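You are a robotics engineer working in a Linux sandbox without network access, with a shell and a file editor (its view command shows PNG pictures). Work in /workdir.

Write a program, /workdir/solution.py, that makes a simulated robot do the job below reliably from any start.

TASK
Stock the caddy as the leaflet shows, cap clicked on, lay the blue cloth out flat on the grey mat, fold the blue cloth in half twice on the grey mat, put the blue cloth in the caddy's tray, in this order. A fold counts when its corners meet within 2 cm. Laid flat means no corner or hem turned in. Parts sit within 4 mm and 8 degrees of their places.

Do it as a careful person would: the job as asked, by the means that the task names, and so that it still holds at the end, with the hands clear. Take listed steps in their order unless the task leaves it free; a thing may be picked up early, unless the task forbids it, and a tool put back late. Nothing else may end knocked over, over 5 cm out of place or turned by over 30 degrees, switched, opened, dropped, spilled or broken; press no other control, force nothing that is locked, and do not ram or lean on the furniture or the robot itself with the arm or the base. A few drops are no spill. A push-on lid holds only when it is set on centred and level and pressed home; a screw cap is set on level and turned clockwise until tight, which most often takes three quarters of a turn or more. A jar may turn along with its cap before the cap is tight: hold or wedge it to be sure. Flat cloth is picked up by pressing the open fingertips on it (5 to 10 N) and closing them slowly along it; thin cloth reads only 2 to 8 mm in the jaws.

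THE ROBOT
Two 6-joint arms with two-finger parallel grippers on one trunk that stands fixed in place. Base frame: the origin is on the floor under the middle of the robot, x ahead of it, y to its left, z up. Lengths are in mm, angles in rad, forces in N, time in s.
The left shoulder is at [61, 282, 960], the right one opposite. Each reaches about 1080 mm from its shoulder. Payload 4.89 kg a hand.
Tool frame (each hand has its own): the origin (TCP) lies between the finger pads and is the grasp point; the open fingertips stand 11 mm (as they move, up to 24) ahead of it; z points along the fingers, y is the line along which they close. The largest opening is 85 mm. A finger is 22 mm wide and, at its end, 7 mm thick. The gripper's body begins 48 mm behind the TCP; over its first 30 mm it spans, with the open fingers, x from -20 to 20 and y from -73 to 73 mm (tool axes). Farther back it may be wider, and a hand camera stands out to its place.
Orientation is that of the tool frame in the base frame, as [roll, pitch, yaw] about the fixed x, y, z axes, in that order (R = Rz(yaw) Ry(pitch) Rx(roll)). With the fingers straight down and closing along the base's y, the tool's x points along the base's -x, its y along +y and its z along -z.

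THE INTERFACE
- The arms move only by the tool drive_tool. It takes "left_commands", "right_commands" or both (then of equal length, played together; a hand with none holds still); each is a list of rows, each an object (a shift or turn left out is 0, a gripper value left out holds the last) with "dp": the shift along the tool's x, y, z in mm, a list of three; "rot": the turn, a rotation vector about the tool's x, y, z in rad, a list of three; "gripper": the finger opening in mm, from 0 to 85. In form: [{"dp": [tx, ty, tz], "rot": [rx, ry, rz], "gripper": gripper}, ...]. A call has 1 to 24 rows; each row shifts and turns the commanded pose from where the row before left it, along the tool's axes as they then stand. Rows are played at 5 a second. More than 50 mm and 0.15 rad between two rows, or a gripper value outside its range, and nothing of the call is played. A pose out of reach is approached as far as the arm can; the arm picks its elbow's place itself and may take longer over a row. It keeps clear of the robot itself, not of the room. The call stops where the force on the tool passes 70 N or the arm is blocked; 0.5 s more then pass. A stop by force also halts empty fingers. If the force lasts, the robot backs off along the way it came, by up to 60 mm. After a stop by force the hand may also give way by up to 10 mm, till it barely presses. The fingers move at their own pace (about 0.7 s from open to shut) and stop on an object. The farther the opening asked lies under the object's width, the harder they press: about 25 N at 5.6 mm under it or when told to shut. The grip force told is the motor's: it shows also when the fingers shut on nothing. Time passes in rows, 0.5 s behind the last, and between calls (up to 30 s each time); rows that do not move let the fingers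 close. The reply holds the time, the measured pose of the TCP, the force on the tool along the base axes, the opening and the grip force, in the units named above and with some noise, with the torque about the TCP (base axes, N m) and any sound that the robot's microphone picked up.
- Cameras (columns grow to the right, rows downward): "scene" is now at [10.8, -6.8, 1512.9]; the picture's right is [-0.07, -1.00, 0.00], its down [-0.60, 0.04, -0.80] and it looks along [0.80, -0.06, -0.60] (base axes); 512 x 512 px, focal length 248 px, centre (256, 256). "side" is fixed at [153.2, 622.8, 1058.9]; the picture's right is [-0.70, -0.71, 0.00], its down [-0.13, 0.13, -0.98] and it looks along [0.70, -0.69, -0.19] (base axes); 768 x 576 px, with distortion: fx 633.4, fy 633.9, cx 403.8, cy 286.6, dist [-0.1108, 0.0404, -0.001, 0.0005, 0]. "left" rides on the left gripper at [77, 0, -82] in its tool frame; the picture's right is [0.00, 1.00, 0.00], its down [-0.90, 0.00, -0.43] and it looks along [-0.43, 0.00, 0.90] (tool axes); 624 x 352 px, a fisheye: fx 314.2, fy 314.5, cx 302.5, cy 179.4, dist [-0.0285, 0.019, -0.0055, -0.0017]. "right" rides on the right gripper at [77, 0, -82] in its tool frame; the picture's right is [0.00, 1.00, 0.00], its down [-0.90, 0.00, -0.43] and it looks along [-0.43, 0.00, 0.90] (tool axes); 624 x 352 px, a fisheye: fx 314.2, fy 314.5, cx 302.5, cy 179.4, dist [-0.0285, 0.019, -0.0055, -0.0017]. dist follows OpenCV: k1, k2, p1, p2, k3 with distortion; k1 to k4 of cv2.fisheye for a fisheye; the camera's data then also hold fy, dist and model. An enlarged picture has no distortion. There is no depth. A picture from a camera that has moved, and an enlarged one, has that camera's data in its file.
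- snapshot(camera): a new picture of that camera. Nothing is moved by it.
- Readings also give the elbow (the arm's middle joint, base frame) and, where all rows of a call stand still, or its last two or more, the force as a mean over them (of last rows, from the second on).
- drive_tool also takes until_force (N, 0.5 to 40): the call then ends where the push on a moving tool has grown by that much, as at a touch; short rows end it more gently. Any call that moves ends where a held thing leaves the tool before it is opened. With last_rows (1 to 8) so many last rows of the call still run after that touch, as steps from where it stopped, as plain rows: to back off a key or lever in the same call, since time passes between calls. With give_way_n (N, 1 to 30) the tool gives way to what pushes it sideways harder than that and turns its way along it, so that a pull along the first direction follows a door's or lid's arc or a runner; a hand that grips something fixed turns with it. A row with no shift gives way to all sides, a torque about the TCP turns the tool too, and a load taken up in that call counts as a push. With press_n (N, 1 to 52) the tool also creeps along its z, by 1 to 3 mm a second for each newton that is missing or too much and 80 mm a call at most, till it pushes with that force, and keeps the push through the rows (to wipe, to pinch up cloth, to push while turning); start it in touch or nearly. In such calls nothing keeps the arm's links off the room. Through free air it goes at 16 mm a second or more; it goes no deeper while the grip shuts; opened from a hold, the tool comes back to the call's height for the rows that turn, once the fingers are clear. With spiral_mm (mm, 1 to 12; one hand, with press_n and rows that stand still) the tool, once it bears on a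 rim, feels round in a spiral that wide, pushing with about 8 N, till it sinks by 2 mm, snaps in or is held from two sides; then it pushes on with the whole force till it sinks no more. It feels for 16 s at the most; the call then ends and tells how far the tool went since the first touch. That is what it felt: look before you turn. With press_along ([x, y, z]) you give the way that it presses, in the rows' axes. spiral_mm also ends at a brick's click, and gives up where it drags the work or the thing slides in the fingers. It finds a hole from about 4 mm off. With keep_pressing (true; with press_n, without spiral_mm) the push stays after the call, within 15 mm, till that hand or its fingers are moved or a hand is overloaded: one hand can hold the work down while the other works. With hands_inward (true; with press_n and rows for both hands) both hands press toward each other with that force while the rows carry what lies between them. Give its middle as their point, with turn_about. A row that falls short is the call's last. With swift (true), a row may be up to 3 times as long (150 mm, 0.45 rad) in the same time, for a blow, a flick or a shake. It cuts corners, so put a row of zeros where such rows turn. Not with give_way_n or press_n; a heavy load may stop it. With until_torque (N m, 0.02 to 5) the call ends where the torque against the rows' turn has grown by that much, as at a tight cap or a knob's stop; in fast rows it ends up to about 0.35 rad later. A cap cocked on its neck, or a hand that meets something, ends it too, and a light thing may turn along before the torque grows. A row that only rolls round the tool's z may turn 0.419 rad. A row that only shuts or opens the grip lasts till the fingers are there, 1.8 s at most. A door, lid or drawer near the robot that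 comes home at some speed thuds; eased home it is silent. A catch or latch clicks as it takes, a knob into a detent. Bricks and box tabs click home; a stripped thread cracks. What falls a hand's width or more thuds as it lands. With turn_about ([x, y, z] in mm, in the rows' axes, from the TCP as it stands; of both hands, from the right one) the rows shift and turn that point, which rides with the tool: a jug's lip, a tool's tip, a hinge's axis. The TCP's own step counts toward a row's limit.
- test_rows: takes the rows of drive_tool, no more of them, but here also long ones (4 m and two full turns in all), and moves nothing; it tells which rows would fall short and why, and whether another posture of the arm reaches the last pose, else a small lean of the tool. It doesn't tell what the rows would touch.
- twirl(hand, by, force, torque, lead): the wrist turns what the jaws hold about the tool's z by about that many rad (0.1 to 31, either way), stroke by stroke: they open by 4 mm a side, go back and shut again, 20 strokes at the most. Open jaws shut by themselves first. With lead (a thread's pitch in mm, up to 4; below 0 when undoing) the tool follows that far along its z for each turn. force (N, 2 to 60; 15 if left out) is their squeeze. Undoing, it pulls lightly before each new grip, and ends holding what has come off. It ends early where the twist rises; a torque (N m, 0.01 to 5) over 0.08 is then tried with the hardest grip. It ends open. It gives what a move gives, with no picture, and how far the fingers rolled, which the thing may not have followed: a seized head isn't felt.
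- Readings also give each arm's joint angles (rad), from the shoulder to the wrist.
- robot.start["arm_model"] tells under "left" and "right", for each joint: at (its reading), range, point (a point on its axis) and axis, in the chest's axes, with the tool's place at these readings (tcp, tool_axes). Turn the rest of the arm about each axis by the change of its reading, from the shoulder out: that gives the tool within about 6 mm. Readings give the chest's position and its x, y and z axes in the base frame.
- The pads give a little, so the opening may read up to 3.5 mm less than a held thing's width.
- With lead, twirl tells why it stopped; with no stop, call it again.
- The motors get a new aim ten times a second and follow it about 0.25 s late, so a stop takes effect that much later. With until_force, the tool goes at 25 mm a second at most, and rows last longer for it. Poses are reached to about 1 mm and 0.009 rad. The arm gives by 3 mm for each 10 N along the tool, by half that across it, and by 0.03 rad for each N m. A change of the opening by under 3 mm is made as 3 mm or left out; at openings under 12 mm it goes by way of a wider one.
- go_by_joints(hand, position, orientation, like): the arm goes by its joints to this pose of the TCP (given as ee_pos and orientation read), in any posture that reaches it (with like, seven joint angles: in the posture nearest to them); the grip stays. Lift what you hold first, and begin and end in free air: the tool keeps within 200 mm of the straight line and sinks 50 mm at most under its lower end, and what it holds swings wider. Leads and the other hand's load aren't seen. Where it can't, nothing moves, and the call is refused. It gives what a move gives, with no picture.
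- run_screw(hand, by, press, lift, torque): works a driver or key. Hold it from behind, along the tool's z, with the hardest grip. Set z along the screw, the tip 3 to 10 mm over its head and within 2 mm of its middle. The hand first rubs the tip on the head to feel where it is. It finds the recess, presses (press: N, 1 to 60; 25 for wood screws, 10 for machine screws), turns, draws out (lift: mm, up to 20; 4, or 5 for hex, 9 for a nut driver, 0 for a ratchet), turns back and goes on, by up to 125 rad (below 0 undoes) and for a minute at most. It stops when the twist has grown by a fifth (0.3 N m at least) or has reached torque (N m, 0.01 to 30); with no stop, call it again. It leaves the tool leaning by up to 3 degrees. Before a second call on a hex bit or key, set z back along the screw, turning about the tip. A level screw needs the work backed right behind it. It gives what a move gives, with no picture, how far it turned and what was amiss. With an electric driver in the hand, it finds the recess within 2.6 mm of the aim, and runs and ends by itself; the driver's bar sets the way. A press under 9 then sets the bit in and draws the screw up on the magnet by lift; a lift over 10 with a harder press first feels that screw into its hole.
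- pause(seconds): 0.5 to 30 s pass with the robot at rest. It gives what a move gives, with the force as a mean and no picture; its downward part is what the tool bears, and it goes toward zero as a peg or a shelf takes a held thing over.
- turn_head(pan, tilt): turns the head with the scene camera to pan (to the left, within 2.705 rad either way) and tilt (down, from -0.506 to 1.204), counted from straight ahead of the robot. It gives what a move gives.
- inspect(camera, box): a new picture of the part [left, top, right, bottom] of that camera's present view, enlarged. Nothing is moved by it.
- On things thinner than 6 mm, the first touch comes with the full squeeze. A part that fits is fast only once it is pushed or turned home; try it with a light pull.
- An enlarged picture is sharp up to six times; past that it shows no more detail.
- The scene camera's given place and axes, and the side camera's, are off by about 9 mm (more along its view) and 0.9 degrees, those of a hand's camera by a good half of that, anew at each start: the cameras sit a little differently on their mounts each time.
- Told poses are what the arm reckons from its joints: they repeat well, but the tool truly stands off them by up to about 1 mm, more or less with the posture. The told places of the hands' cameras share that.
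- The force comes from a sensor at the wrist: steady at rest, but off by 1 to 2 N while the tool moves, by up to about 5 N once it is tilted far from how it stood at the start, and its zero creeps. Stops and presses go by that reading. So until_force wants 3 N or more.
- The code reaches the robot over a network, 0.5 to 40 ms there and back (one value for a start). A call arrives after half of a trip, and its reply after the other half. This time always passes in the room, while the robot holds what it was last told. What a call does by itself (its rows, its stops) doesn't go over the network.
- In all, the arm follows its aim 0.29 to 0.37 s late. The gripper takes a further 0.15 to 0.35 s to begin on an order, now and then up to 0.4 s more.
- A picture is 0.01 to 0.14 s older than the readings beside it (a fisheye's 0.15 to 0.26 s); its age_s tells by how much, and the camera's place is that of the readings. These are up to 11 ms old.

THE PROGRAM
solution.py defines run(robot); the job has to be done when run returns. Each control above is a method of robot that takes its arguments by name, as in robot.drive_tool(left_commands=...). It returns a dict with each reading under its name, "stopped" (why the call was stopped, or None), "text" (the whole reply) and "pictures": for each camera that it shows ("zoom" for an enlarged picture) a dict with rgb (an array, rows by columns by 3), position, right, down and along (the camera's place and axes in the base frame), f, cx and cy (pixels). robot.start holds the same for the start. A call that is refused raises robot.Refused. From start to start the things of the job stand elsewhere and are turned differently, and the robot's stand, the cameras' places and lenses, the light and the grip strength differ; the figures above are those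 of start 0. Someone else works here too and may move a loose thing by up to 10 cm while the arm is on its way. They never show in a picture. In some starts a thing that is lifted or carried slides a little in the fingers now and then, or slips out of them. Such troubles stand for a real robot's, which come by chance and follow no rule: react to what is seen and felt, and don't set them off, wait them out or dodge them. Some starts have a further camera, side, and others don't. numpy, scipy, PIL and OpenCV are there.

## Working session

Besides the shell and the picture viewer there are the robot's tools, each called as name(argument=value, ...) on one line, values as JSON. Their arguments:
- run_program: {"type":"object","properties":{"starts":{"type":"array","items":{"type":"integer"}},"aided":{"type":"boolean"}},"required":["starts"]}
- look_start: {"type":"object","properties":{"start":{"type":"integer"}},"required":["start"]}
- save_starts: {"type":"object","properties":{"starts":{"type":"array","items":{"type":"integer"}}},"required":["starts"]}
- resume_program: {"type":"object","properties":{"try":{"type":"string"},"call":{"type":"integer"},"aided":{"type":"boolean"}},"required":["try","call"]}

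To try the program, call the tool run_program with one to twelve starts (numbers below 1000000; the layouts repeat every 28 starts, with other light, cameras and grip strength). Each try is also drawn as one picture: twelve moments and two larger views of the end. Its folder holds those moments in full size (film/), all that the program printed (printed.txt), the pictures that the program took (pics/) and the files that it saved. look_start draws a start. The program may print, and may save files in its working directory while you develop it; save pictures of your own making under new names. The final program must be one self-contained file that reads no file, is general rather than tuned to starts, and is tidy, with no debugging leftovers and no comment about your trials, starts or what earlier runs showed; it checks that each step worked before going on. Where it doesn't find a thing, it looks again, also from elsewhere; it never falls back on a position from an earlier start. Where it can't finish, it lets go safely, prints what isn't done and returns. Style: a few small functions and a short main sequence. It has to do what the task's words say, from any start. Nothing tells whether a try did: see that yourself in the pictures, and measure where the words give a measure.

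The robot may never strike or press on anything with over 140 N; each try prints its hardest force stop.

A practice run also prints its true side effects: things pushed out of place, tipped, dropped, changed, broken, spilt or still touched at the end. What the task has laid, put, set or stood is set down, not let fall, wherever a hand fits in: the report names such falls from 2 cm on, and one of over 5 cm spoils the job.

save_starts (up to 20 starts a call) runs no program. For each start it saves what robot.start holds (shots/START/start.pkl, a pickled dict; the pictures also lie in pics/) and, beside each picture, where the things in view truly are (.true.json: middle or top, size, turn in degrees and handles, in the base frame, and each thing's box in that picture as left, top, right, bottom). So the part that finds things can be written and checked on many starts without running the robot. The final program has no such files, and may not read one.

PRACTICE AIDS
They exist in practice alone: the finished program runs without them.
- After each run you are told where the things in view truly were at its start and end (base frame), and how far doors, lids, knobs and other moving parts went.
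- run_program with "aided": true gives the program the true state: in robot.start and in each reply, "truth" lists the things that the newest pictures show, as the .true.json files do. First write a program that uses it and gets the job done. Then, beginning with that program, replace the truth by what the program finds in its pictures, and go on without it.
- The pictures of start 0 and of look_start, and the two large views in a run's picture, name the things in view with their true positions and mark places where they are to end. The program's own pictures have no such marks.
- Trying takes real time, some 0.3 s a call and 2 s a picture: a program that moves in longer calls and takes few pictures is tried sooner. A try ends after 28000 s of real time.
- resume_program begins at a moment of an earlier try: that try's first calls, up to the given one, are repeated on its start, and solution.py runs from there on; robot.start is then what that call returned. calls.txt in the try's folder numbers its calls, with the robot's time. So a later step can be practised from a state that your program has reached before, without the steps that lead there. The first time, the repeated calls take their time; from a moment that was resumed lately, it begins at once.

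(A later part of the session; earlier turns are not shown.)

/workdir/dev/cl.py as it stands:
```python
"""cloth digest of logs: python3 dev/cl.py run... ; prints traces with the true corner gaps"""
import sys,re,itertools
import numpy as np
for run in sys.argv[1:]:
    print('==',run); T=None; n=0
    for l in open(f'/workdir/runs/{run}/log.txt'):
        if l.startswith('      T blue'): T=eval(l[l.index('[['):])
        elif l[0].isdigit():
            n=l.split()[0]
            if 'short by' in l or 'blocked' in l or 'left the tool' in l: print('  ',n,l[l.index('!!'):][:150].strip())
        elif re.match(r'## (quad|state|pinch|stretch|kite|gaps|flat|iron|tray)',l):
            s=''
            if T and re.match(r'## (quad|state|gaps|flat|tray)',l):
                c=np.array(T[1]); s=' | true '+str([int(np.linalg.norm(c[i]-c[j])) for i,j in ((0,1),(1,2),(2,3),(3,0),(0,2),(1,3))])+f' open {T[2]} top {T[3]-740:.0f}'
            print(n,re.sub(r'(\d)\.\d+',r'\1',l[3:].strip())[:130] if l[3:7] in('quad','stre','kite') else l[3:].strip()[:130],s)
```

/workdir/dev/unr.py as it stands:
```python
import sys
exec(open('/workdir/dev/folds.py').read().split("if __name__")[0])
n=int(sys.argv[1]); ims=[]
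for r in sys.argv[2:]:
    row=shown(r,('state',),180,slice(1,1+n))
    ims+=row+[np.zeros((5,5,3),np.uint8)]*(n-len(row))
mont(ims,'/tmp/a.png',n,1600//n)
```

View /tmp/a.png

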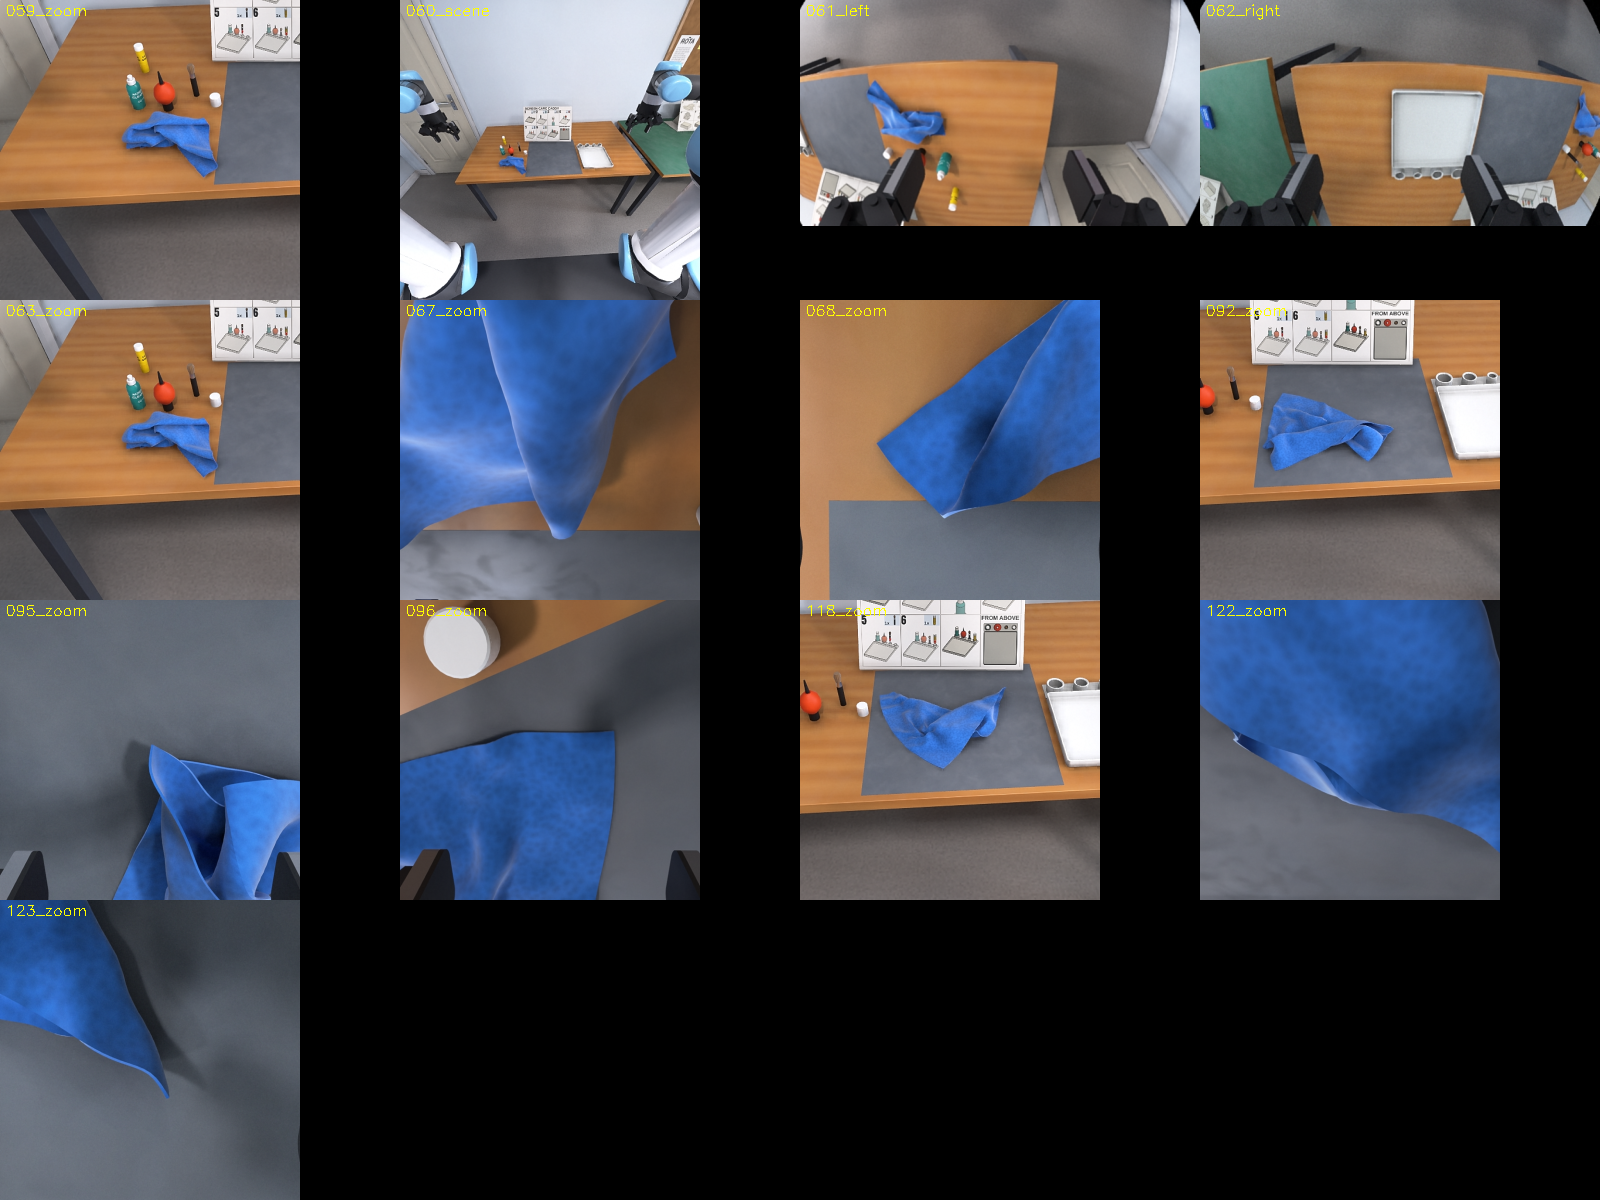

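```bash
cd /workdir; python3 dev/cl.py 032_start1 032_start10 032_start12 032_start13 032_start15 032_start16 032_start17 032_start21 032_start23 032_start24 032_start5 032_start8 | grep -E "==|state|gaps|tray|give" | cut -c1-170; python3 dev/unr.py 6 032_start1 032_start10 032_start12 032_start13 032_start15 032_start16 032_start17 032_start21
```

```text
== 032_start1
45 state 0.228 [150.6  124.1  104.8  249.87] [24.   31.39  8.84 15.89] 
65 pinch give up ['left'] 
76 state 0.388 [ 80.09 289.37 199.72 311.8 ] [12.19 30.35 20.14 55.28]  | true [63, 222, 102, 241, 188, 250] open 0.37 top 40
98 state 0.348 [150.03 160.84 334.5  166.04] [20.87 23.78 33.15 42.16]  | true [90, 110, 41, 159, 161, 129] open 0.32 top 59
118 state 0.530 [227.73 302.68 141.19 243.17] [21.48 45.21 18.4  19.18]  | true [60, 252, 122, 245, 272, 253] open 0.51 top 35
138 state 0.548 [179.58 258.32 181.53 276.56] [22.5  16.81 20.34 19.97]  | true [279, 81, 199, 190, 322, 208] open 0.51 top 36
158 state 0.668 [257.86 286.72 299.85 194.78] [22.07 28.16 17.91 40.21]  | true [107, 224, 228, 238, 319, 145] open 0.63 top 38
180 state 0.440 [155.13 280.14 127.94 308.26] [32.86 16.64 17.25 44.15]  | true [195, 164, 225, 108, 329, 123] open 0.44 top 29
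== 032_start10
45 state 0.228 [150.97 122.66 104.87 249.93] [23.57 30.95  8.7  16.84] 
67 state 0.557 [261.14 234.63 294.65 135.96] [14.88 13.93 27.62 14.85]  | true [134, 258, 208, 209, 338, 226] open 0.53 top 39
89 state 0.929 [280.78 296.55 272.98 288.15] [4.5  3.67 4.8  9.12]  | true [281, 284, 274, 294, 408, 393] open 0.91 top 14
111 state 0.958 [292.62 283.53 299.91 280.83] [4.99 6.09 3.78 2.97]  | true [280, 290, 279, 296, 407, 402] open 0.93 top 15
131 gaps 1.088 [300.86 147.22 297.68 169.64] [5.77 4.78 8.38 3.38]  | true [25, 290, 10, 297, 287, 300] open 0.52 top 13
== 032_start12
46 state 0.228 [150.51 123.45 105.09 250.16] [23.39 31.96  9.55 17.19] 
68 state 0.583 [204.5  270.46 168.77 285.46] [23.99 16.5  21.89  8.9 ]  | true [120, 282, 193, 201, 336, 225] open 0.54 top 41
88 state 0.680 [298.71 292.35 137.31 297.27] [14.14 48.68 37.19 11.91]  | true [108, 280, 241, 253, 333, 289] open 0.67 top 32
110 state 0.925 [285.47 293.37 275.98 287.26] [ 5.29 27.76  5.77  8.95]  | true [280, 281, 248, 257, 406, 344] open 0.91 top 15
135 state 0.971 [287.06 292.72 294.3  293.64] [ 3.52 27.07  5.16  3.79]  | true [290, 292, 255, 256, 409, 360] open 0.96 top 11
163 state 0.938 [294.71 262.73 296.34 291.56] [4.62 1.92 4.34 6.37]  | true [288, 293, 221, 279, 409, 351] open 0.89 top 23
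185 state 0.956 [297.73 277.71 294.44 288.05] [ 3.53  2.83 23.01  3.73]  | true [281, 296, 246, 259, 409, 352] open 0.96 top 11
== 032_start13
45 state 0.230 [150.09 124.51 106.56 250.69] [24.01 31.76  8.21 16.59] 
75 state 0.533 [208.25 281.45 133.79 272.76] [ 8.8   7.3  13.08 14.36]  | true [69, 280, 199, 201, 312, 216] open 0.48 top 40
103 state 0.380 [175.29 180.18 129.17 312.69] [18.27 34.9  28.52 19.82]  | true [136, 208, 239, 222, 328, 113] open 0.39 top 31
125 state 0.568 [249.44 154.56 312.59 222.72] [15.52 18.84 27.26 39.5 ]  | true [179, 265, 185, 207, 365, 204] open 0.55 top 26
149 state 0.835 [239.82 260.96 295.47 291.61] [36.01 29.43  4.83  8.47]  | true [292, 276, 233, 260, 399, 347] open 0.83 top 25
171 state 0.846 [290.5  217.19 307.12 281.2 ] [4.05 4.43 8.55 5.11]  | true [261, 287, 217, 227, 395, 293] open 0.8 top 22
195 state 0.955 [296.51 285.88 290.04 281.76] [1.81 7.76 5.25 3.77]  | true [277, 290, 279, 288, 404, 397] open 0.93 top 10
== 032_start15
46 state 0.229 [151.14 123.83 106.3  250.96] [23.73 29.29  9.33 15.2 ] 
68 state 0.613 [295.35 237.37 273.43 150.75] [10.09 11.8  28.99 15.11]  | true [110, 288, 211, 207, 336, 238] open 0.58 top 38
90 state 0.861 [242.4  294.38 264.9  293.06] [ 6.12 11.56  1.59 23.3 ]  | true [287, 277, 222, 282, 383, 370] open 0.86 top 20
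112 state 0.955 [295.23 276.69 297.58 285.48] [8.34 2.24 3.78 4.38]  | true [284, 292, 257, 283, 410, 379] open 0.94 top 15
125 state 0.979 [296.35 282.77 296.47 291.07] [3.22 1.99 6.56 4.6 ]  | true [293, 296, 261, 282, 413, 387] open 0.94 top 16
145 gaps 1.018 [301.41 149.25 295.09 147.19] [ 5.38  5.94  4.2  10.04]  | true [5, 296, 27, 282, 299, 279] open 0.5 top 13
173 gaps 1.623 [165.81 165.07 208.83 251.81] [12.98 10.82 10.7  52.35]  | true [82, 78, 171, 113, 149, 152] open 0.38 top 31
== 032_start16
45 state 0.233 [149.06 127.84 106.68 248.71] [24.47 31.62  8.89 15.41] 
65 state 0.632 [213.65 272.46 203.46 286.91] [14.94 16.57 41.15 11.05]  | true [143, 288, 180, 209, 357, 214] open 0.59 top 35
87 state 0.867 [295.46 234.12 293.18 281.84] [12.22 22.01  4.25  3.26]  | true [288, 273, 247, 292, 387, 389] open 0.88 top 25
109 state 0.972 [295.37 280.9  298.16 290.57] [10.22  6.74  2.46  3.47]  | true [285, 289, 283, 298, 409, 407] open 0.97 top 14
122 state 0.989 [297.51 285.51 297.72 294.29] [5.05 8.05 2.9  2.85]  | true [293, 293, 287, 295, 412, 413] open 0.99 top 13
144 state 0.908 [297.37 286.45 299.82 242.24] [18.84  8.39  4.17  3.07]  | true [260, 283, 289, 297, 406, 391] open 0.91 top 21
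166 state 0.984 [296.78 287.84 298.51 290.53] [5.56 7.02 2.99 3.93]  | true [288, 293, 286, 297, 412, 410] open 0.97 top 11
== 032_start17
46 state 0.230 [150.95 124.02 106.16 250.56] [24.65 31.57  8.58 16.06] 
70 state 0.626 [281.45 237.49 282.61 167.47] [10.29 10.44 31.61 31.02]  | true [110, 287, 237, 271, 349, 294] open 0.6 top 35
92 state 0.865 [296.14 232.83 291.97 284.29] [15.12  6.72  4.5   3.9 ]  | true [291, 287, 223, 290, 378, 392] open 0.87 top 22
114 state 0.975 [295.48 289.82 297.39 283.55] [4.28 2.34 3.73 3.1 ]  | true [284, 293, 289, 295, 415, 405] open 0.98 top 12
134 gaps 1.087 [305.41 148.55 296.67 168.24] [10.62  4.3   6.32  4.21]  | true [24, 291, 10, 296, 287, 300] open 0.52 top 13
162 gaps 1.356 [184.08 160.13 183.39 162.83] [6.01 6.3  8.83 3.79]  | true [25, 89, 20, 87, 83, 87] open 0.31 top 29
== 032_start21
46 state 0.227 [149.71 123.06 104.64 249.34] [24.38 31.71  9.61 16.46] 
66 state 0.632 [290.7  217.59 262.01 185.61] [14.02  8.43 25.05 17.15]  | true [152, 290, 190, 205, 351, 234] open 0.59 top 37
88 state 0.811 [247.51 276.93 252.76 295.11] [12.8  20.56  1.93  7.79]  | true [255, 257, 199, 283, 378, 323] open 0.81 top 20
110 state 0.907 [296.4  252.06 298.08 294.84] [13.56 14.21 16.86 10.81]  | true [285, 287, 192, 264, 406, 307] open 0.89 top 15
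132 state 0.838 [295.49 248.08 295.66 247.48] [7.51 3.39 6.66 4.59]  | true [252, 252, 222, 281, 373, 338] open 0.84 top 14
154 state 0.968 [297.27 290.26 295.58 285.1 ] [17.63 13.38  6.74  2.83]  | true [283, 284, 278, 285, 402, 397] open 0.94 top 18
177 state 0.984 [296.3  292.76 295.37 289.49] [7.93 6.32 7.11 4.15]  | true [289, 291, 288, 286, 415, 401] open 0.96 top 14
== 032_start23
45 state 0.227 [151.25 123.29 105.43 250.52] [24.38 31.75  9.02 15.94] 
67 state 0.605 [287.65 220.96 277.17 161.1 ] [ 9.42 24.15 15.93 15.75]  | true [121, 284, 180, 202, 336, 219] open 0.56 top 38
87 state 0.646 [254.94 308.01 147.84 282.11] [ 7.4  38.67 21.88 14.02]  | true [125, 281, 238, 289, 343, 322] open 0.64 top 30
109 state 0.890 [264.43 285.84 266.01 297.39] [ 4.89  8.65 10.43  9.15]  | true [235, 294, 248, 277, 383, 364] open 0.86 top 18
131 state 0.883 [249.48 290.96 270.69 297.12] [ 6.16 14.3   8.39  5.34]  | true [250, 293, 229, 285, 379, 370] open 0.86 top 17
153 state 0.856 [252.98 294.4  251.5  298.73] [6.69 2.58 5.1  3.32]  | true [215, 295, 230, 292, 365, 371] open 0.83 top 20
175 state 0.883 [297.69 255.17 293.02 264.33] [4.03 3.68 5.51 8.62]  | true [241, 296, 237, 293, 385, 373] open 0.87 top 15
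== 032_start24
45 state 0.229 [150.4  123.6  106.12 249.79] [25.5  31.48  9.9  15.82] 
79 state 0.604 [288.73 208.56 285.83 171.84] [12.18 26.04 18.51 20.1 ]  | true [128, 278, 170, 211, 325, 237] open 0.57 top 39
99 state 0.591 [208.53 304.27 174.59 260.65] [13.89 20.75 21.58 14.33]  | true [282, 128, 211, 172, 352, 205] open 0.57 top 24
121 state 0.783 [230.17 294.76 242.07 288.85] [17.28  4.9   5.8  16.35]  | true [291, 182, 284, 185, 362, 318] open 0.8 top 22
143 state 0.958 [289.63 298.42 274.12 292.62] [ 7.85  5.35 20.41  6.06]  | true [295, 287, 274, 279, 412, 389] open 0.94 top 13
165 state 0.961 [294.64 282.38 296.23 281.9 ] [ 2.33  3.65  4.49 12.03]  | true [291, 285, 281, 273, 410, 388] open 0.96 top 19
178 state 0.977 [295.43 285.96 297.   286.33] [ 2.64  2.82  3.38 10.99]  | true [292, 290, 291, 282, 412, 404] open 0.96 top 13
== 032_start5
45 state 0.228 [151.65 123.57 104.73 250.51] [22.62 31.45  9.51 16.93] 
65 state 0.549 [200.38 257.3  148.08 296.49] [10.57 17.26 26.62 15.76]  | true [72, 287, 223, 235, 327, 251] open 0.51 top 31
87 state 0.890 [290.9  250.45 292.1  282.69] [8.08 7.59 5.18 3.68]  | true [277, 290, 251, 293, 396, 390] open 0.88 top 17
109 state 0.965 [296.64 276.99 294.41 292.13] [9.07 3.23 3.09 4.5 ]  | true [283, 293, 285, 294, 412, 404] open 0.97 top 12
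121 state 0.959 [294.79 278.78 295.2  289.12] [6.33 1.87 3.04 5.03]  | true [283, 291, 285, 294, 412, 403] open 0.97 top 12
141 gaps 1.040 [298.09 154.54 298.27 149.34] [4.7  3.08 2.19 5.98]  | true [7, 293, 11, 297, 297, 293] open 0.5 top 12
171 gaps 1.298 [179.7  158.03 186.79 161.81] [18.14 16.41 16.06  4.49]  | true [27, 62, 50, 61, 80, 62] open 0.3 top 33
== 032_start8
45 state 0.230 [150.07 124.18 107.31 249.47] [24.25 30.95  8.1  15.91] 
67 state 0.470 [248.07 195.23 300.64 115.44] [12.02 19.48 14.17 11.53]  | true [112, 226, 154, 197, 293, 197] open 0.44 top 38
89 state 0.583 [241.62 303.21 118.67 282.43] [ 8.96 22.59 17.73  9.57]  | true [101, 276, 184, 230, 313, 259] open 0.56 top 30
111 state 0.900 [290.07 271.01 296.79 270.82] [20.99 22.07  9.29 10.5 ]  | true [284, 268, 272, 278, 405, 373] open 0.9 top 20
133 state 0.929 [296.76 273.04 296.06 274.99] [9.66 4.68 6.84 7.1 ]  | true [275, 284, 254, 288, 410, 368] open 0.92 top 17
155 state 0.950 [297.77 278.76 293.37 281.29] [11.95  3.72  5.15  6.12]  | true [278, 285, 279, 290, 409, 392] open 0.94 top 11
168 state 0.941 [295.78 280.63 293.59 276.23] [12.27  4.    4.94  6.18]  | true [275, 280, 280, 290, 408, 387] open 0.94 top 13
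```

View /tmp/a.png

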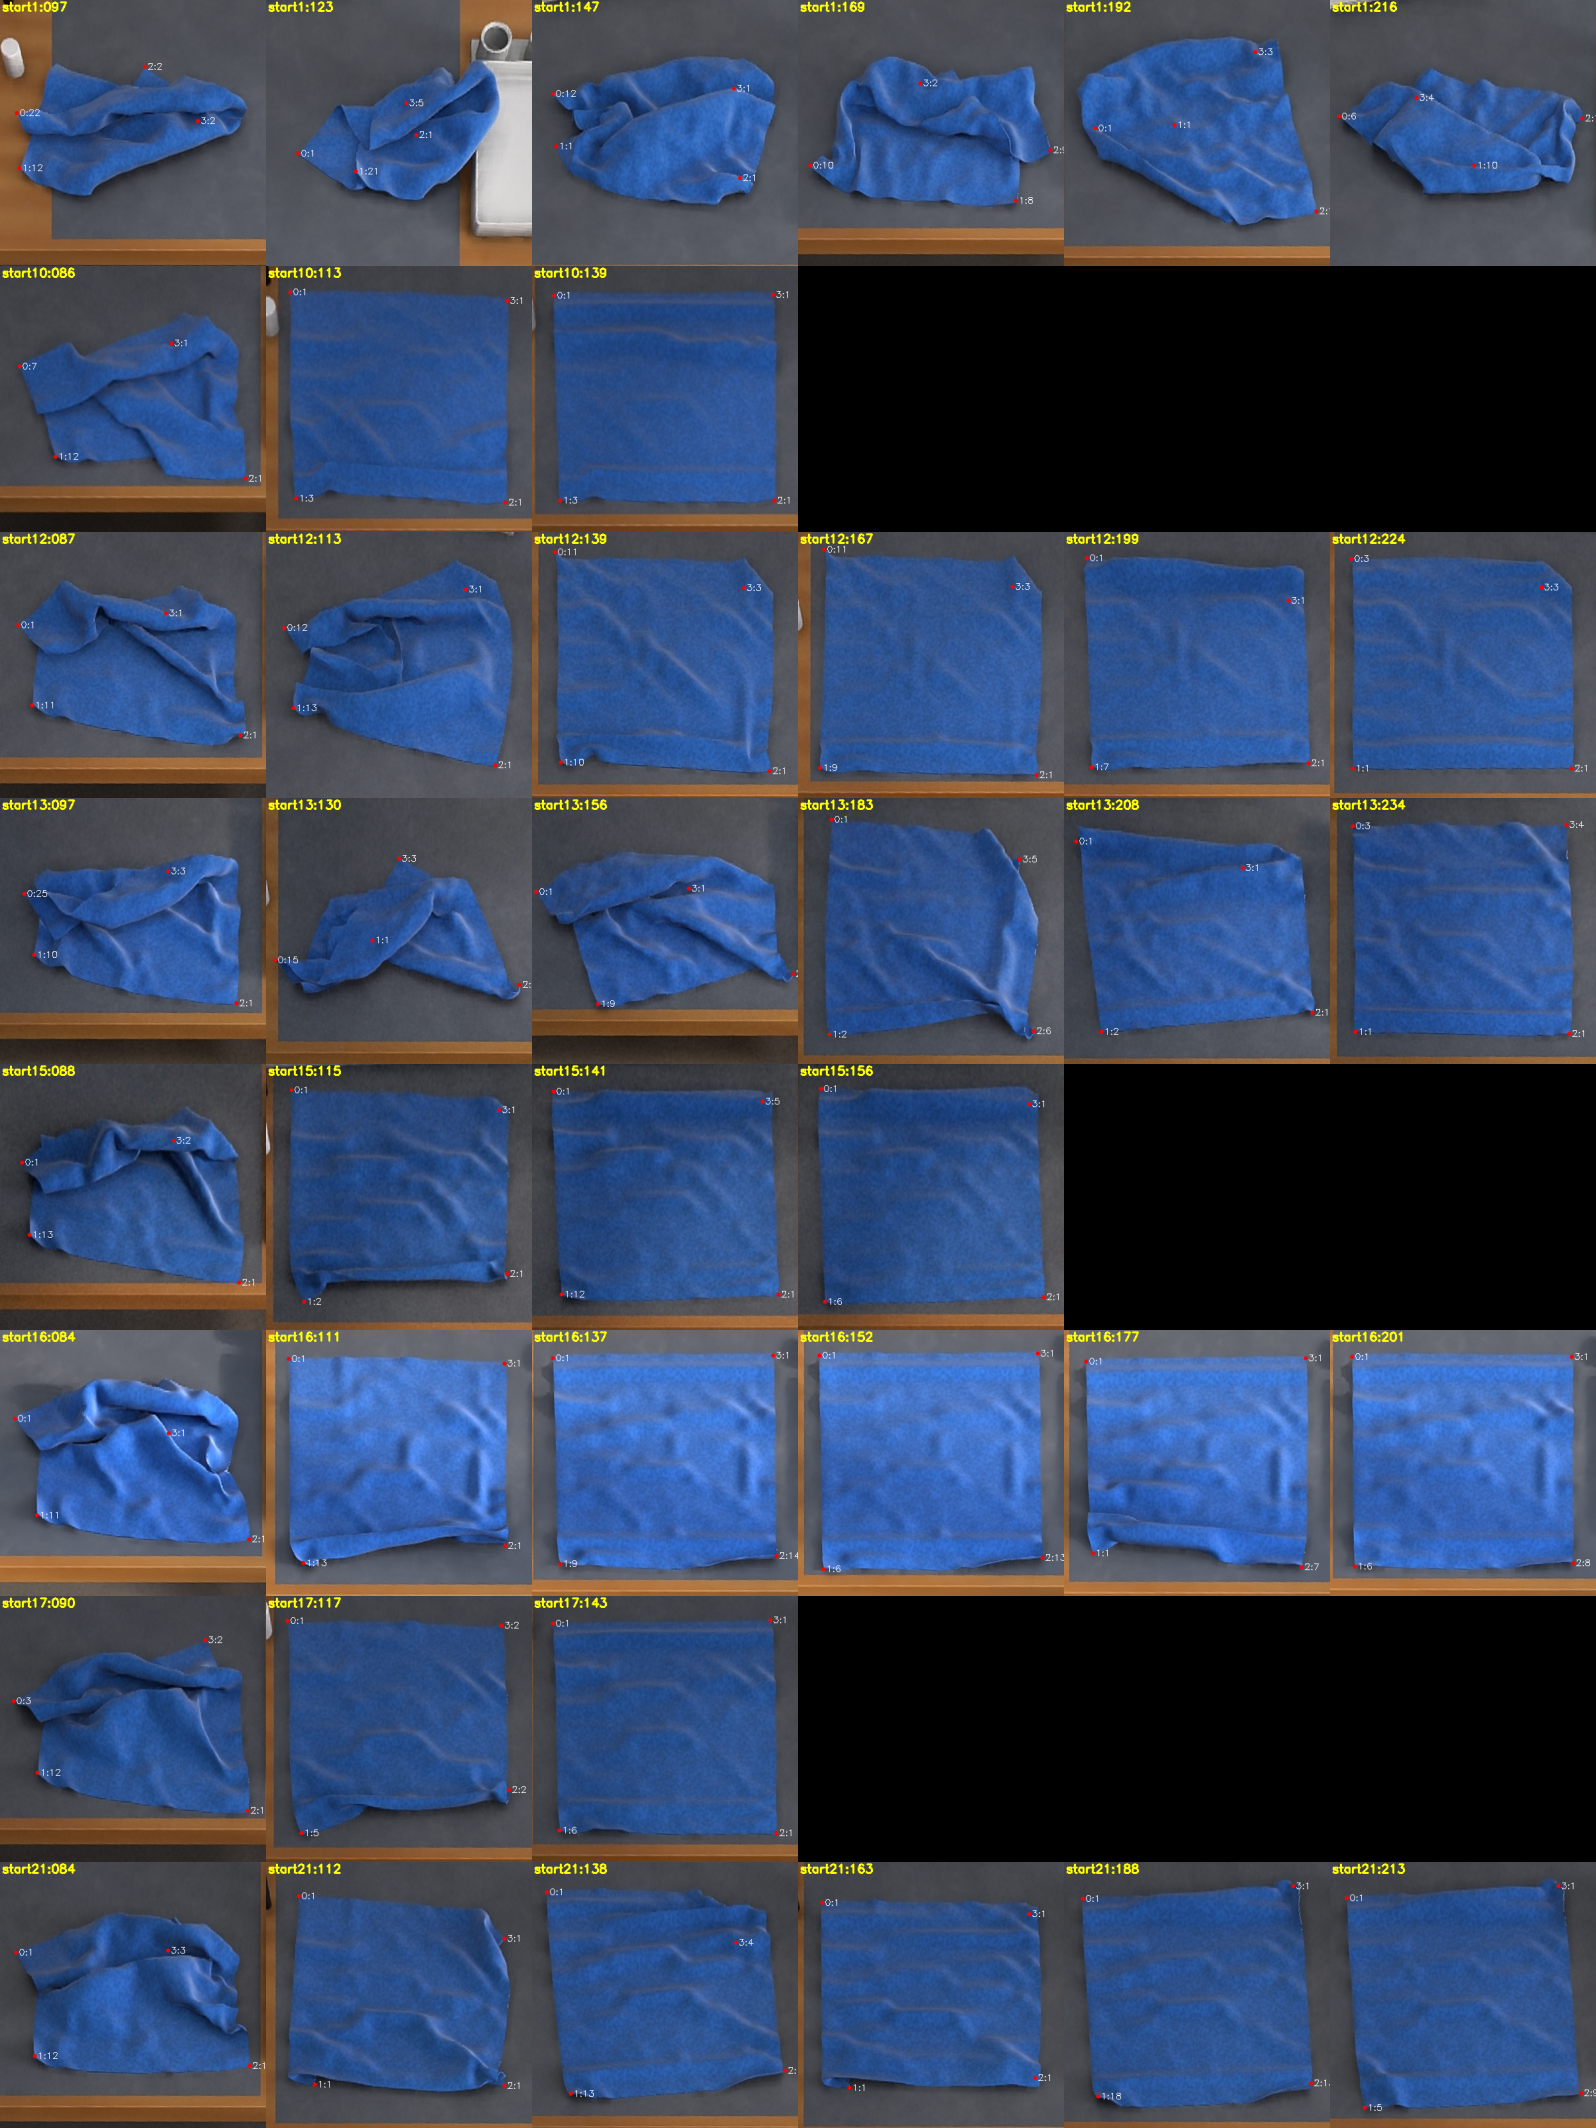

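```bash
cd /workdir; grep -n -A6 "def staggered" dev/old036/75_cloth.py; for s in 5 10 16 17; do awk '$1>=46 && $1<=62' runs/032_start$s/log.txt | cut -c1-200 >/dev/null; done; sed -n '/^45 /,/^65 /p' runs/032_start16/log.txt | cut -c1-200; python3 - <<'E'
import json
for l in open('/workdir/runs/032_start16/calls.txt').read().split('\n')[44:50]: print(l[:200])
E
```

```text
43:def staggered(middle, angle, span, yaw=0.0):
44-    """The same places for hands that lean apart, so that one may stand close behind the other."""
45-    return {hand: Pinch(pinch.p, OUTWARD[hand] + yaw, 0.4) for hand, pinch in abreast(middle, angle, span).items()}
46-
47-
48-def lift(rig, hands, height, step=20):
49-    """Takes hands straight up, as far as they reach."""
45 None inspe camera=scene box=[126, 235, 251, 313]
## state 0.233 [149.06 127.84 106.68 248.71] [24.47 31.62  8.89 15.41]
46 87.6 drive left=21 right=21 l[778.0, 197.1, 834.4] F[1.5, 0.6, 0.2] w70.4 g0.1 r[675.0, 159.5, 837.0] F[1.2, 1.2, -1.1] w70.4 g0.1
47 88.8 drive left=3 right=3 l[776.8, 195.4, 836.3] F[1.2, 1.1, -0.3] w70.4 g0.1 r[675.0, 159.9, 836.2] F[1.4, 0.8, -1.1] w70.4 g0.0
48 None inspe camera=left box=[192, 37, 418, 189]
49 None inspe camera=right box=[180, 33, 403, 186]
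## corner [647.65 171.2 ] [-0.85  1.96  0.  ]
50 90.5 drive left=4 right=4 l[777.2, 195.0, 811.4] F[1.1, 0.8, 0.2] w30.4 g0.0 r[675.1, 160.7, 811.7] F[1.1, 0.6, -0.5] w30.4 g0.1
51 91.8 drive left=3 right=3 l[777.2, 195.1, 811.4] F[1.0, 0.2, 0.2] w30.4 g0.0 r[675.1, 160.7, 811.9] F[1.2, 0.3, -1.6] w30.4 g0.1
52 93.3 drive left=4 right=4 l[777.0, 195.2, 773.7] F[1.7, 1.1, 0.2] w30.4 g0.0 r[674.9, 160.7, 772.4] F[1.0, 0.8, -1.0] w30.4 g0.0
      T blue cloth [[756.0, 256.0, 757.0], [[801.0, 353.0, 741.0], [755.0, 279.0, 741.0], [643.0, 178.0, 741.0], [821.0, 244.0, 741.0]], 0.21, 789.0]
53 96.0 drive left=10 right=10 press_n=7 l[777.7, 192.1, 768.3] F[1.0, 2.6, 6.1] w30.4 g1.1 r[675.7, 164.7, 767.9] F[1.6, -0.6, 7.6] w30.4 g0.6
      T blue cloth [[757.0, 256.0, 755.0], [[800.0, 353.0, 741.0], [755.0, 279.0, 741.0], [643.0, 184.0, 741.0], [821.0, 245.0, 741.0]], 0.21, 789.0]
54 100.5 drive left=6 right=6 press_n=7 l[775.9, 191.1, 767.7] F[-2.7, -0.6, 6.7] w2.9 g42.8 r[678.1, 164.6, 768.6] F[6.8, 1.1, 7.3] w1.9 g42.8
      T blue cloth [[755.0, 254.0, 755.0], [[800.0, 353.0, 741.0], [754.0, 278.0, 741.0], [650.0, 172.0, 741.0], [823.0, 229.0, 741.0]], 0.2, 787.0]
55 102.4 drive left=6 right=6 press_n=2 l[775.4, 191.5, 767.9] F[-3.8, -0.7, 3.6] w2.9 g42.7 r[677.7, 164.1, 768.7] F[7.3, 3.0, 3.9] w1.9 g42.0
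      T blue cloth [[755.0, 254.0, 755.0], [[800.0, 352.0, 741.0], [754.0, 278.0, 741.0], [649.0, 172.0, 741.0], [822.0, 229.0, 741.0]], 0.2, 787.0]
## pinch {'left': (2.9, 42.7), 'right': (1.9, 42.0)}
56 105.1 drive left=10 right=10 l[774.1, 191.9, 966.9] F[-1.5, 0.4, -0.4] w2.4 g42.2 r[677.5, 164.2, 965.2] F[3.4, 1.0, -1.6] w1.9 g42.6
      T blue cloth [[757.0, 227.0, 849.0], [[817.0, 320.0, 741.0], [758.0, 269.0, 741.0], [667.0, 122.0, 910.0], [778.0, 221.0, 913.0]], 0.16, 978.0]
57 110.6 drive left=24 right=24 l[776.8, -40.2, 903.5] F[-0.9, -0.5, -0.1] w2.4 g42.4 r[680.5, -70.1, 905.2] F[3.4, 1.1, -1.4] w1.9 g42.3
      T blue cloth [[754.0, 7.0, 802.0], [[806.0, 119.0, 741.0], [698.0, 104.0, 751.0], [683.0, -103.0, 838.0], [784.0, -10.0, 850.0]], 0.3, 915.0]
58 113.5 drive left=11 right=11 l[795.1, -184.7, 774.1] F[-1.3, 0.5, 0.0] w2.4 g42.5 r[698.6, -214.5, 775.2] F[4.0, 1.3, -1.8] w1.9 g42.5
      T blue cloth [[761.0, -76.0, 750.0], [[810.0, 87.0, 741.0], [674.0, 56.0, 751.0], [653.0, -234.0, 741.0], [791.0, -125.0, 741.0]], 0.56, 786.0]
59 116.0 drive left=9 right=9 press_n=5 l[795.5, -188.0, 766.5] F[0.6, 0.9, 3.7] w1.9 g41.7 r[698.9, -211.4, 768.6] F[1.7, 0.1, 5.7] w1.9 g43.0
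      T blue cloth [[761.0, -77.0, 749.0], [[813.0, 85.0, 741.0], [674.0, 55.0, 751.0], [654.0, -234.0, 741.0], [792.0, -125.0, 741.0]], 0.56, 779.0]
60 118.5 drive left=5 right=5 press_n=5 l[795.6, -188.0, 764.5] F[2.4, 2.1, 3.8] w42.9 g0.4 r[698.2, -210.2, 766.2] F[0.9, 0.1, 4.0] w41.9 g0.2
      T blue cloth [[759.0, -78.0, 749.0], [[812.0, 85.0, 741.0], [672.0, 54.0, 751.0], [650.0, -235.0, 741.0], [792.0, -124.0, 741.0]], 0.59, 776.0]
61 119.8 drive left=3 right=3 l[795.7, -188.8, 807.8] F[1.0, 0.9, 0.1] w42.4 g0.0 r[698.4, -210.4, 809.0] F[0.8, 0.9, -1.7] w41.9 g0.0
      T blue cloth [[759.0, -78.0, 749.0], [[812.0, 85.0, 741.0], [672.0, 54.0, 751.0], [648.0, -233.0, 741.0], [792.0, -124.0, 741.0]], 0.59, 775.0]
62 121.1 drive left=3 right=3 l[790.2, -193.3, 891.3] F[1.2, -0.4, 0.1] w42.4 g0.1 r[699.0, -210.7, 891.6] F[1.0, 0.6, -1.7] w41.9 g0.1
63 125.4 drive left=17 l[599.8, 479.6, 1100.6] F[0.6, -0.7, -0.1] w42.4 g0.1
64 129.1 drive right=15 r[600.2, -481.0, 1099.9] F[0.2, -0.2, 0.1] w41.9 g0.0
65 None inspe camera=scene box=[201, 232, 321, 307]
45 81.6 s inspect
46 87.6 s drive_tool
47 88.8 s drive_tool
48 88.9 s inspect
49 89.0 s inspect
50 90.5 s drive_tool
```

```bash
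cd /workdir; mkdir -p dev/old037; cp src/7*.py src/80_fold.py dev/old037/; cat dev/ed.py; cat dev/res.py; cat dev/build.sh; cat dev/spy.py; cat /tmp/m4.py; cat /tmp/m3.py
```

```text
def sub(f,a,b,n=1):
    f='/workdir/src/'+f if '/' not in f else f
    s=open(f).read(); assert s.count(a)==n,(f,a,s.count(a)); open(f,'w').write(s.replace(a,b))
def cut(f,a,b,new):
    f='/workdir/src/'+f if '/' not in f else f
    s=open(f).read(); i=s.index(a); j=s.index(b,i) if b else len(s); open(f,'w').write(s[:i]+new+s[j:])
"""python3 dev/res.py RUN main.py -> builds solution.py with restore() for that run"""
import sys,re,subprocess
import numpy as np
run,main=sys.argv[1:3]
L=open(f'/workdir/runs/{run}/log.txt').read().split('\n')
tab=next(l for l in L if l.startswith('## table'))
m=[eval(x) for x in re.findall(r'\[[^\]]*,[^\]]*\]',tab)][:3]
g=next(l for l in L if l.startswith('## gains'))[9:]
def place(l):
    a=re.search(r'\(\[([^\]]*)\], ([-\d.]+)\)',l); return [float(x) for x in a[1].split()],float(a[2])
mats=[place(l) for l in L if l.startswith('## calib')]
mat=(np.mean([x[0] for x in mats],0).tolist(),float(np.mean([x[1] for x in mats])))
cad=[place(l) for l in L if l.startswith('## caddy')][-1]
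code=f'''
def restore(robot):
    spy = Spy(robot)
    spy.start = dict(robot.start); spy.start["pictures"] = {{c: robot.snapshot(camera=c)["pictures"][c] for c in ("scene", "left", "right")}}
    rig = Rig(spy)
    rig.mounts = dict(zip(("scene", "left", "right"), map(np.array, {m})))
    rig.gains = {{k: np.array(v) for k, v in {g}.items()}}
    room = Room(Place(np.array({mat[0]}), {mat[1]}), find_table(rig.lens("scene"), {mat[0][2]}))
    room.caddy = Place(np.array({cad[0]}), {cad[1]})
    trace("table", *{m}); trace("gains", {g})
    trace("calib", room.mat); trace("caddy", room.caddy)
    return rig, room
'''
open('/tmp/_res.py','w').write(code+open(main).read())
subprocess.run(['bash','/workdir/dev/build.sh','/tmp/_res.py'])
#!/bin/bash
# usage: build.sh main.py
cd /workdir; : > solution.py
for f in src/*.py dev/spy.py "$@"; do cat $f >> solution.py; printf "\n\n" >> solution.py; done
python3 -c "import ast;ast.parse(open('solution.py').read())"; wc -l solution.py

# ---------------------------------------------------------------- dev only
import time as _time, pickle as _pickle, traceback as _tb, sys as _sys
np.set_printoptions(precision=2, suppress=True, linewidth=200)
_LOG = []
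def _fmt(a):
    if isinstance(a, (float, np.floating)): return f"{a:.3f}"
    if isinstance(a, tuple): return "(" + ", ".join(_fmt(x) for x in a) + ")"
    return str(a)
def trace(*a):
    with open("log.txt", "a") as f: f.write("## " + " ".join(_fmt(x) for x in a) + "\n")
class Spy:
    def __init__(s, robot):
        s.r = robot; s.start = robot.start; s.Refused = robot.Refused; s.n = 0; s.truth = {}
        open("log.txt", "w").close(); s.note(robot.start)
    def note(s, r):
        out = ""
        for t in r.get("truth", []) or []:
            key = [t.get(k) for k in ("centre", "tilt", "own_corners", "lies_open", "top_z") if k in t]
            if s.truth.get(t["name"], [None])[0] != key and key: out += f"      T {t['name']} {key}\n"
            s.truth[t["name"]] = (key, t)
        return out
    def __getattr__(s, name):
        def call(**kw):
            s.n += 1
            r = getattr(s.r, name)(**kw)
            line = f"{s.n} {r.get('time_s')} {name[:5]} " + " ".join(f"{k.replace('_commands', '')}={len(v) if 'commands' in k else v}" for k, v in kw.items())
            for h in ("left", "right"):
                if h + "_commands" in kw or kw.get("hand") == h:
                    line += f" {h[0]}{r[h+'_ee_pos']} F{r[h+'_wrist_force']} w{r[h+'_gripper_width']} g{r[h+'_grasp_force']}"
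            if name not in ("snapshot", "inspect"):
                note = r["text"].split("time_s")[0].strip()
                extra = {k: v for k, v in r.items() if k not in s.start and k != "truth" and "joints allow" not in k and "mean force" not in k}
                if note or r["stopped"] or extra: line += f" !! {(r['stopped'] or '')[:110]} | {note.replace(r['stopped'] or '@', '')} {extra or ''}"
            with open("log.txt", "a") as f: f.write(line + "\n" + s.note(r))
            return r
        return call
V = {"rounds": 7, "press": 4}
def run(robot):
    rig = Rig(Spy(robot))
    k = int(round(abs(robot.start["left_ee_pos"][0]) * 10)) % 3
    V.update(({"gather": 28, "delta": 12}, {"gather": 36, "delta": 12}, {"gather": 28, "delta": 0, "press": 7})[k])
    try:
        room = get_bearings(rig)
        trace("table", rig.mounts["scene"].round(5).tolist(), rig.mounts["left"].round(5).tolist(), rig.mounts["right"].round(5).tolist())
        trace("gains", {k: np.round(v, 3).tolist() for k, v in rig.gains.items()})
        trace("flat variant", V)
        survey_caddy(rig, room)
        room.cloth = room.mat.centre + [-50, 300, 0]
        fold_once(rig, room, lay_flat(rig, room))
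        quad = folded_to(rig, room, CLOTH_SIDE, CLOTH_SIDE / 2)
        if quad is None: return
        fold_again(rig, room, quad)
        quad = folded_to(rig, room, CLOTH_SIDE / 2, CLOTH_SIDE / 2)
        if quad is None: return
        put_in_tray(rig, room, quad)
        outline = see_cloth(rig, room); quad, strays = quad_of(outline)
        trace("tray", sides_of(quad), strays)
        print("done", rig.reading["time_s"])
    except Trouble as e:
        print("trouble", e)
V = {"P": 70, "more": 10, "deep": 25}
def run(robot):
    rig = Rig(Spy(robot))
    k = int(abs(robot.start["left_ee_pos"][0]) * 10) % 3
    V.update(({"cone": 40, "open": 60, "press": 6}, {"cone": 60, "open": 66, "press": 3}, {"cone": 60, "open": 46, "press": 3})[k])
    try:
        room = get_bearings(rig)
        trace("table", rig.mounts["scene"].round(5).tolist(), rig.mounts["left"].round(5).tolist(), rig.mounts["right"].round(5).tolist())
        trace("gains", {k: np.round(v, 3).tolist() for k, v in rig.gains.items()})
        trace("flat variant", V)
        stock_caddy(rig, room)
        trace("flat begins", rig.reading["time_s"])
        put_in_tray(rig, room, fold_cloth(rig, room))
        outline = see_cloth(rig, room); quad, strays = quad_of(outline)
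        trace("tray", sides_of(quad), strays)
        print("done", rig.reading["time_s"])
    except Trouble as e:
        print("trouble", e)
```

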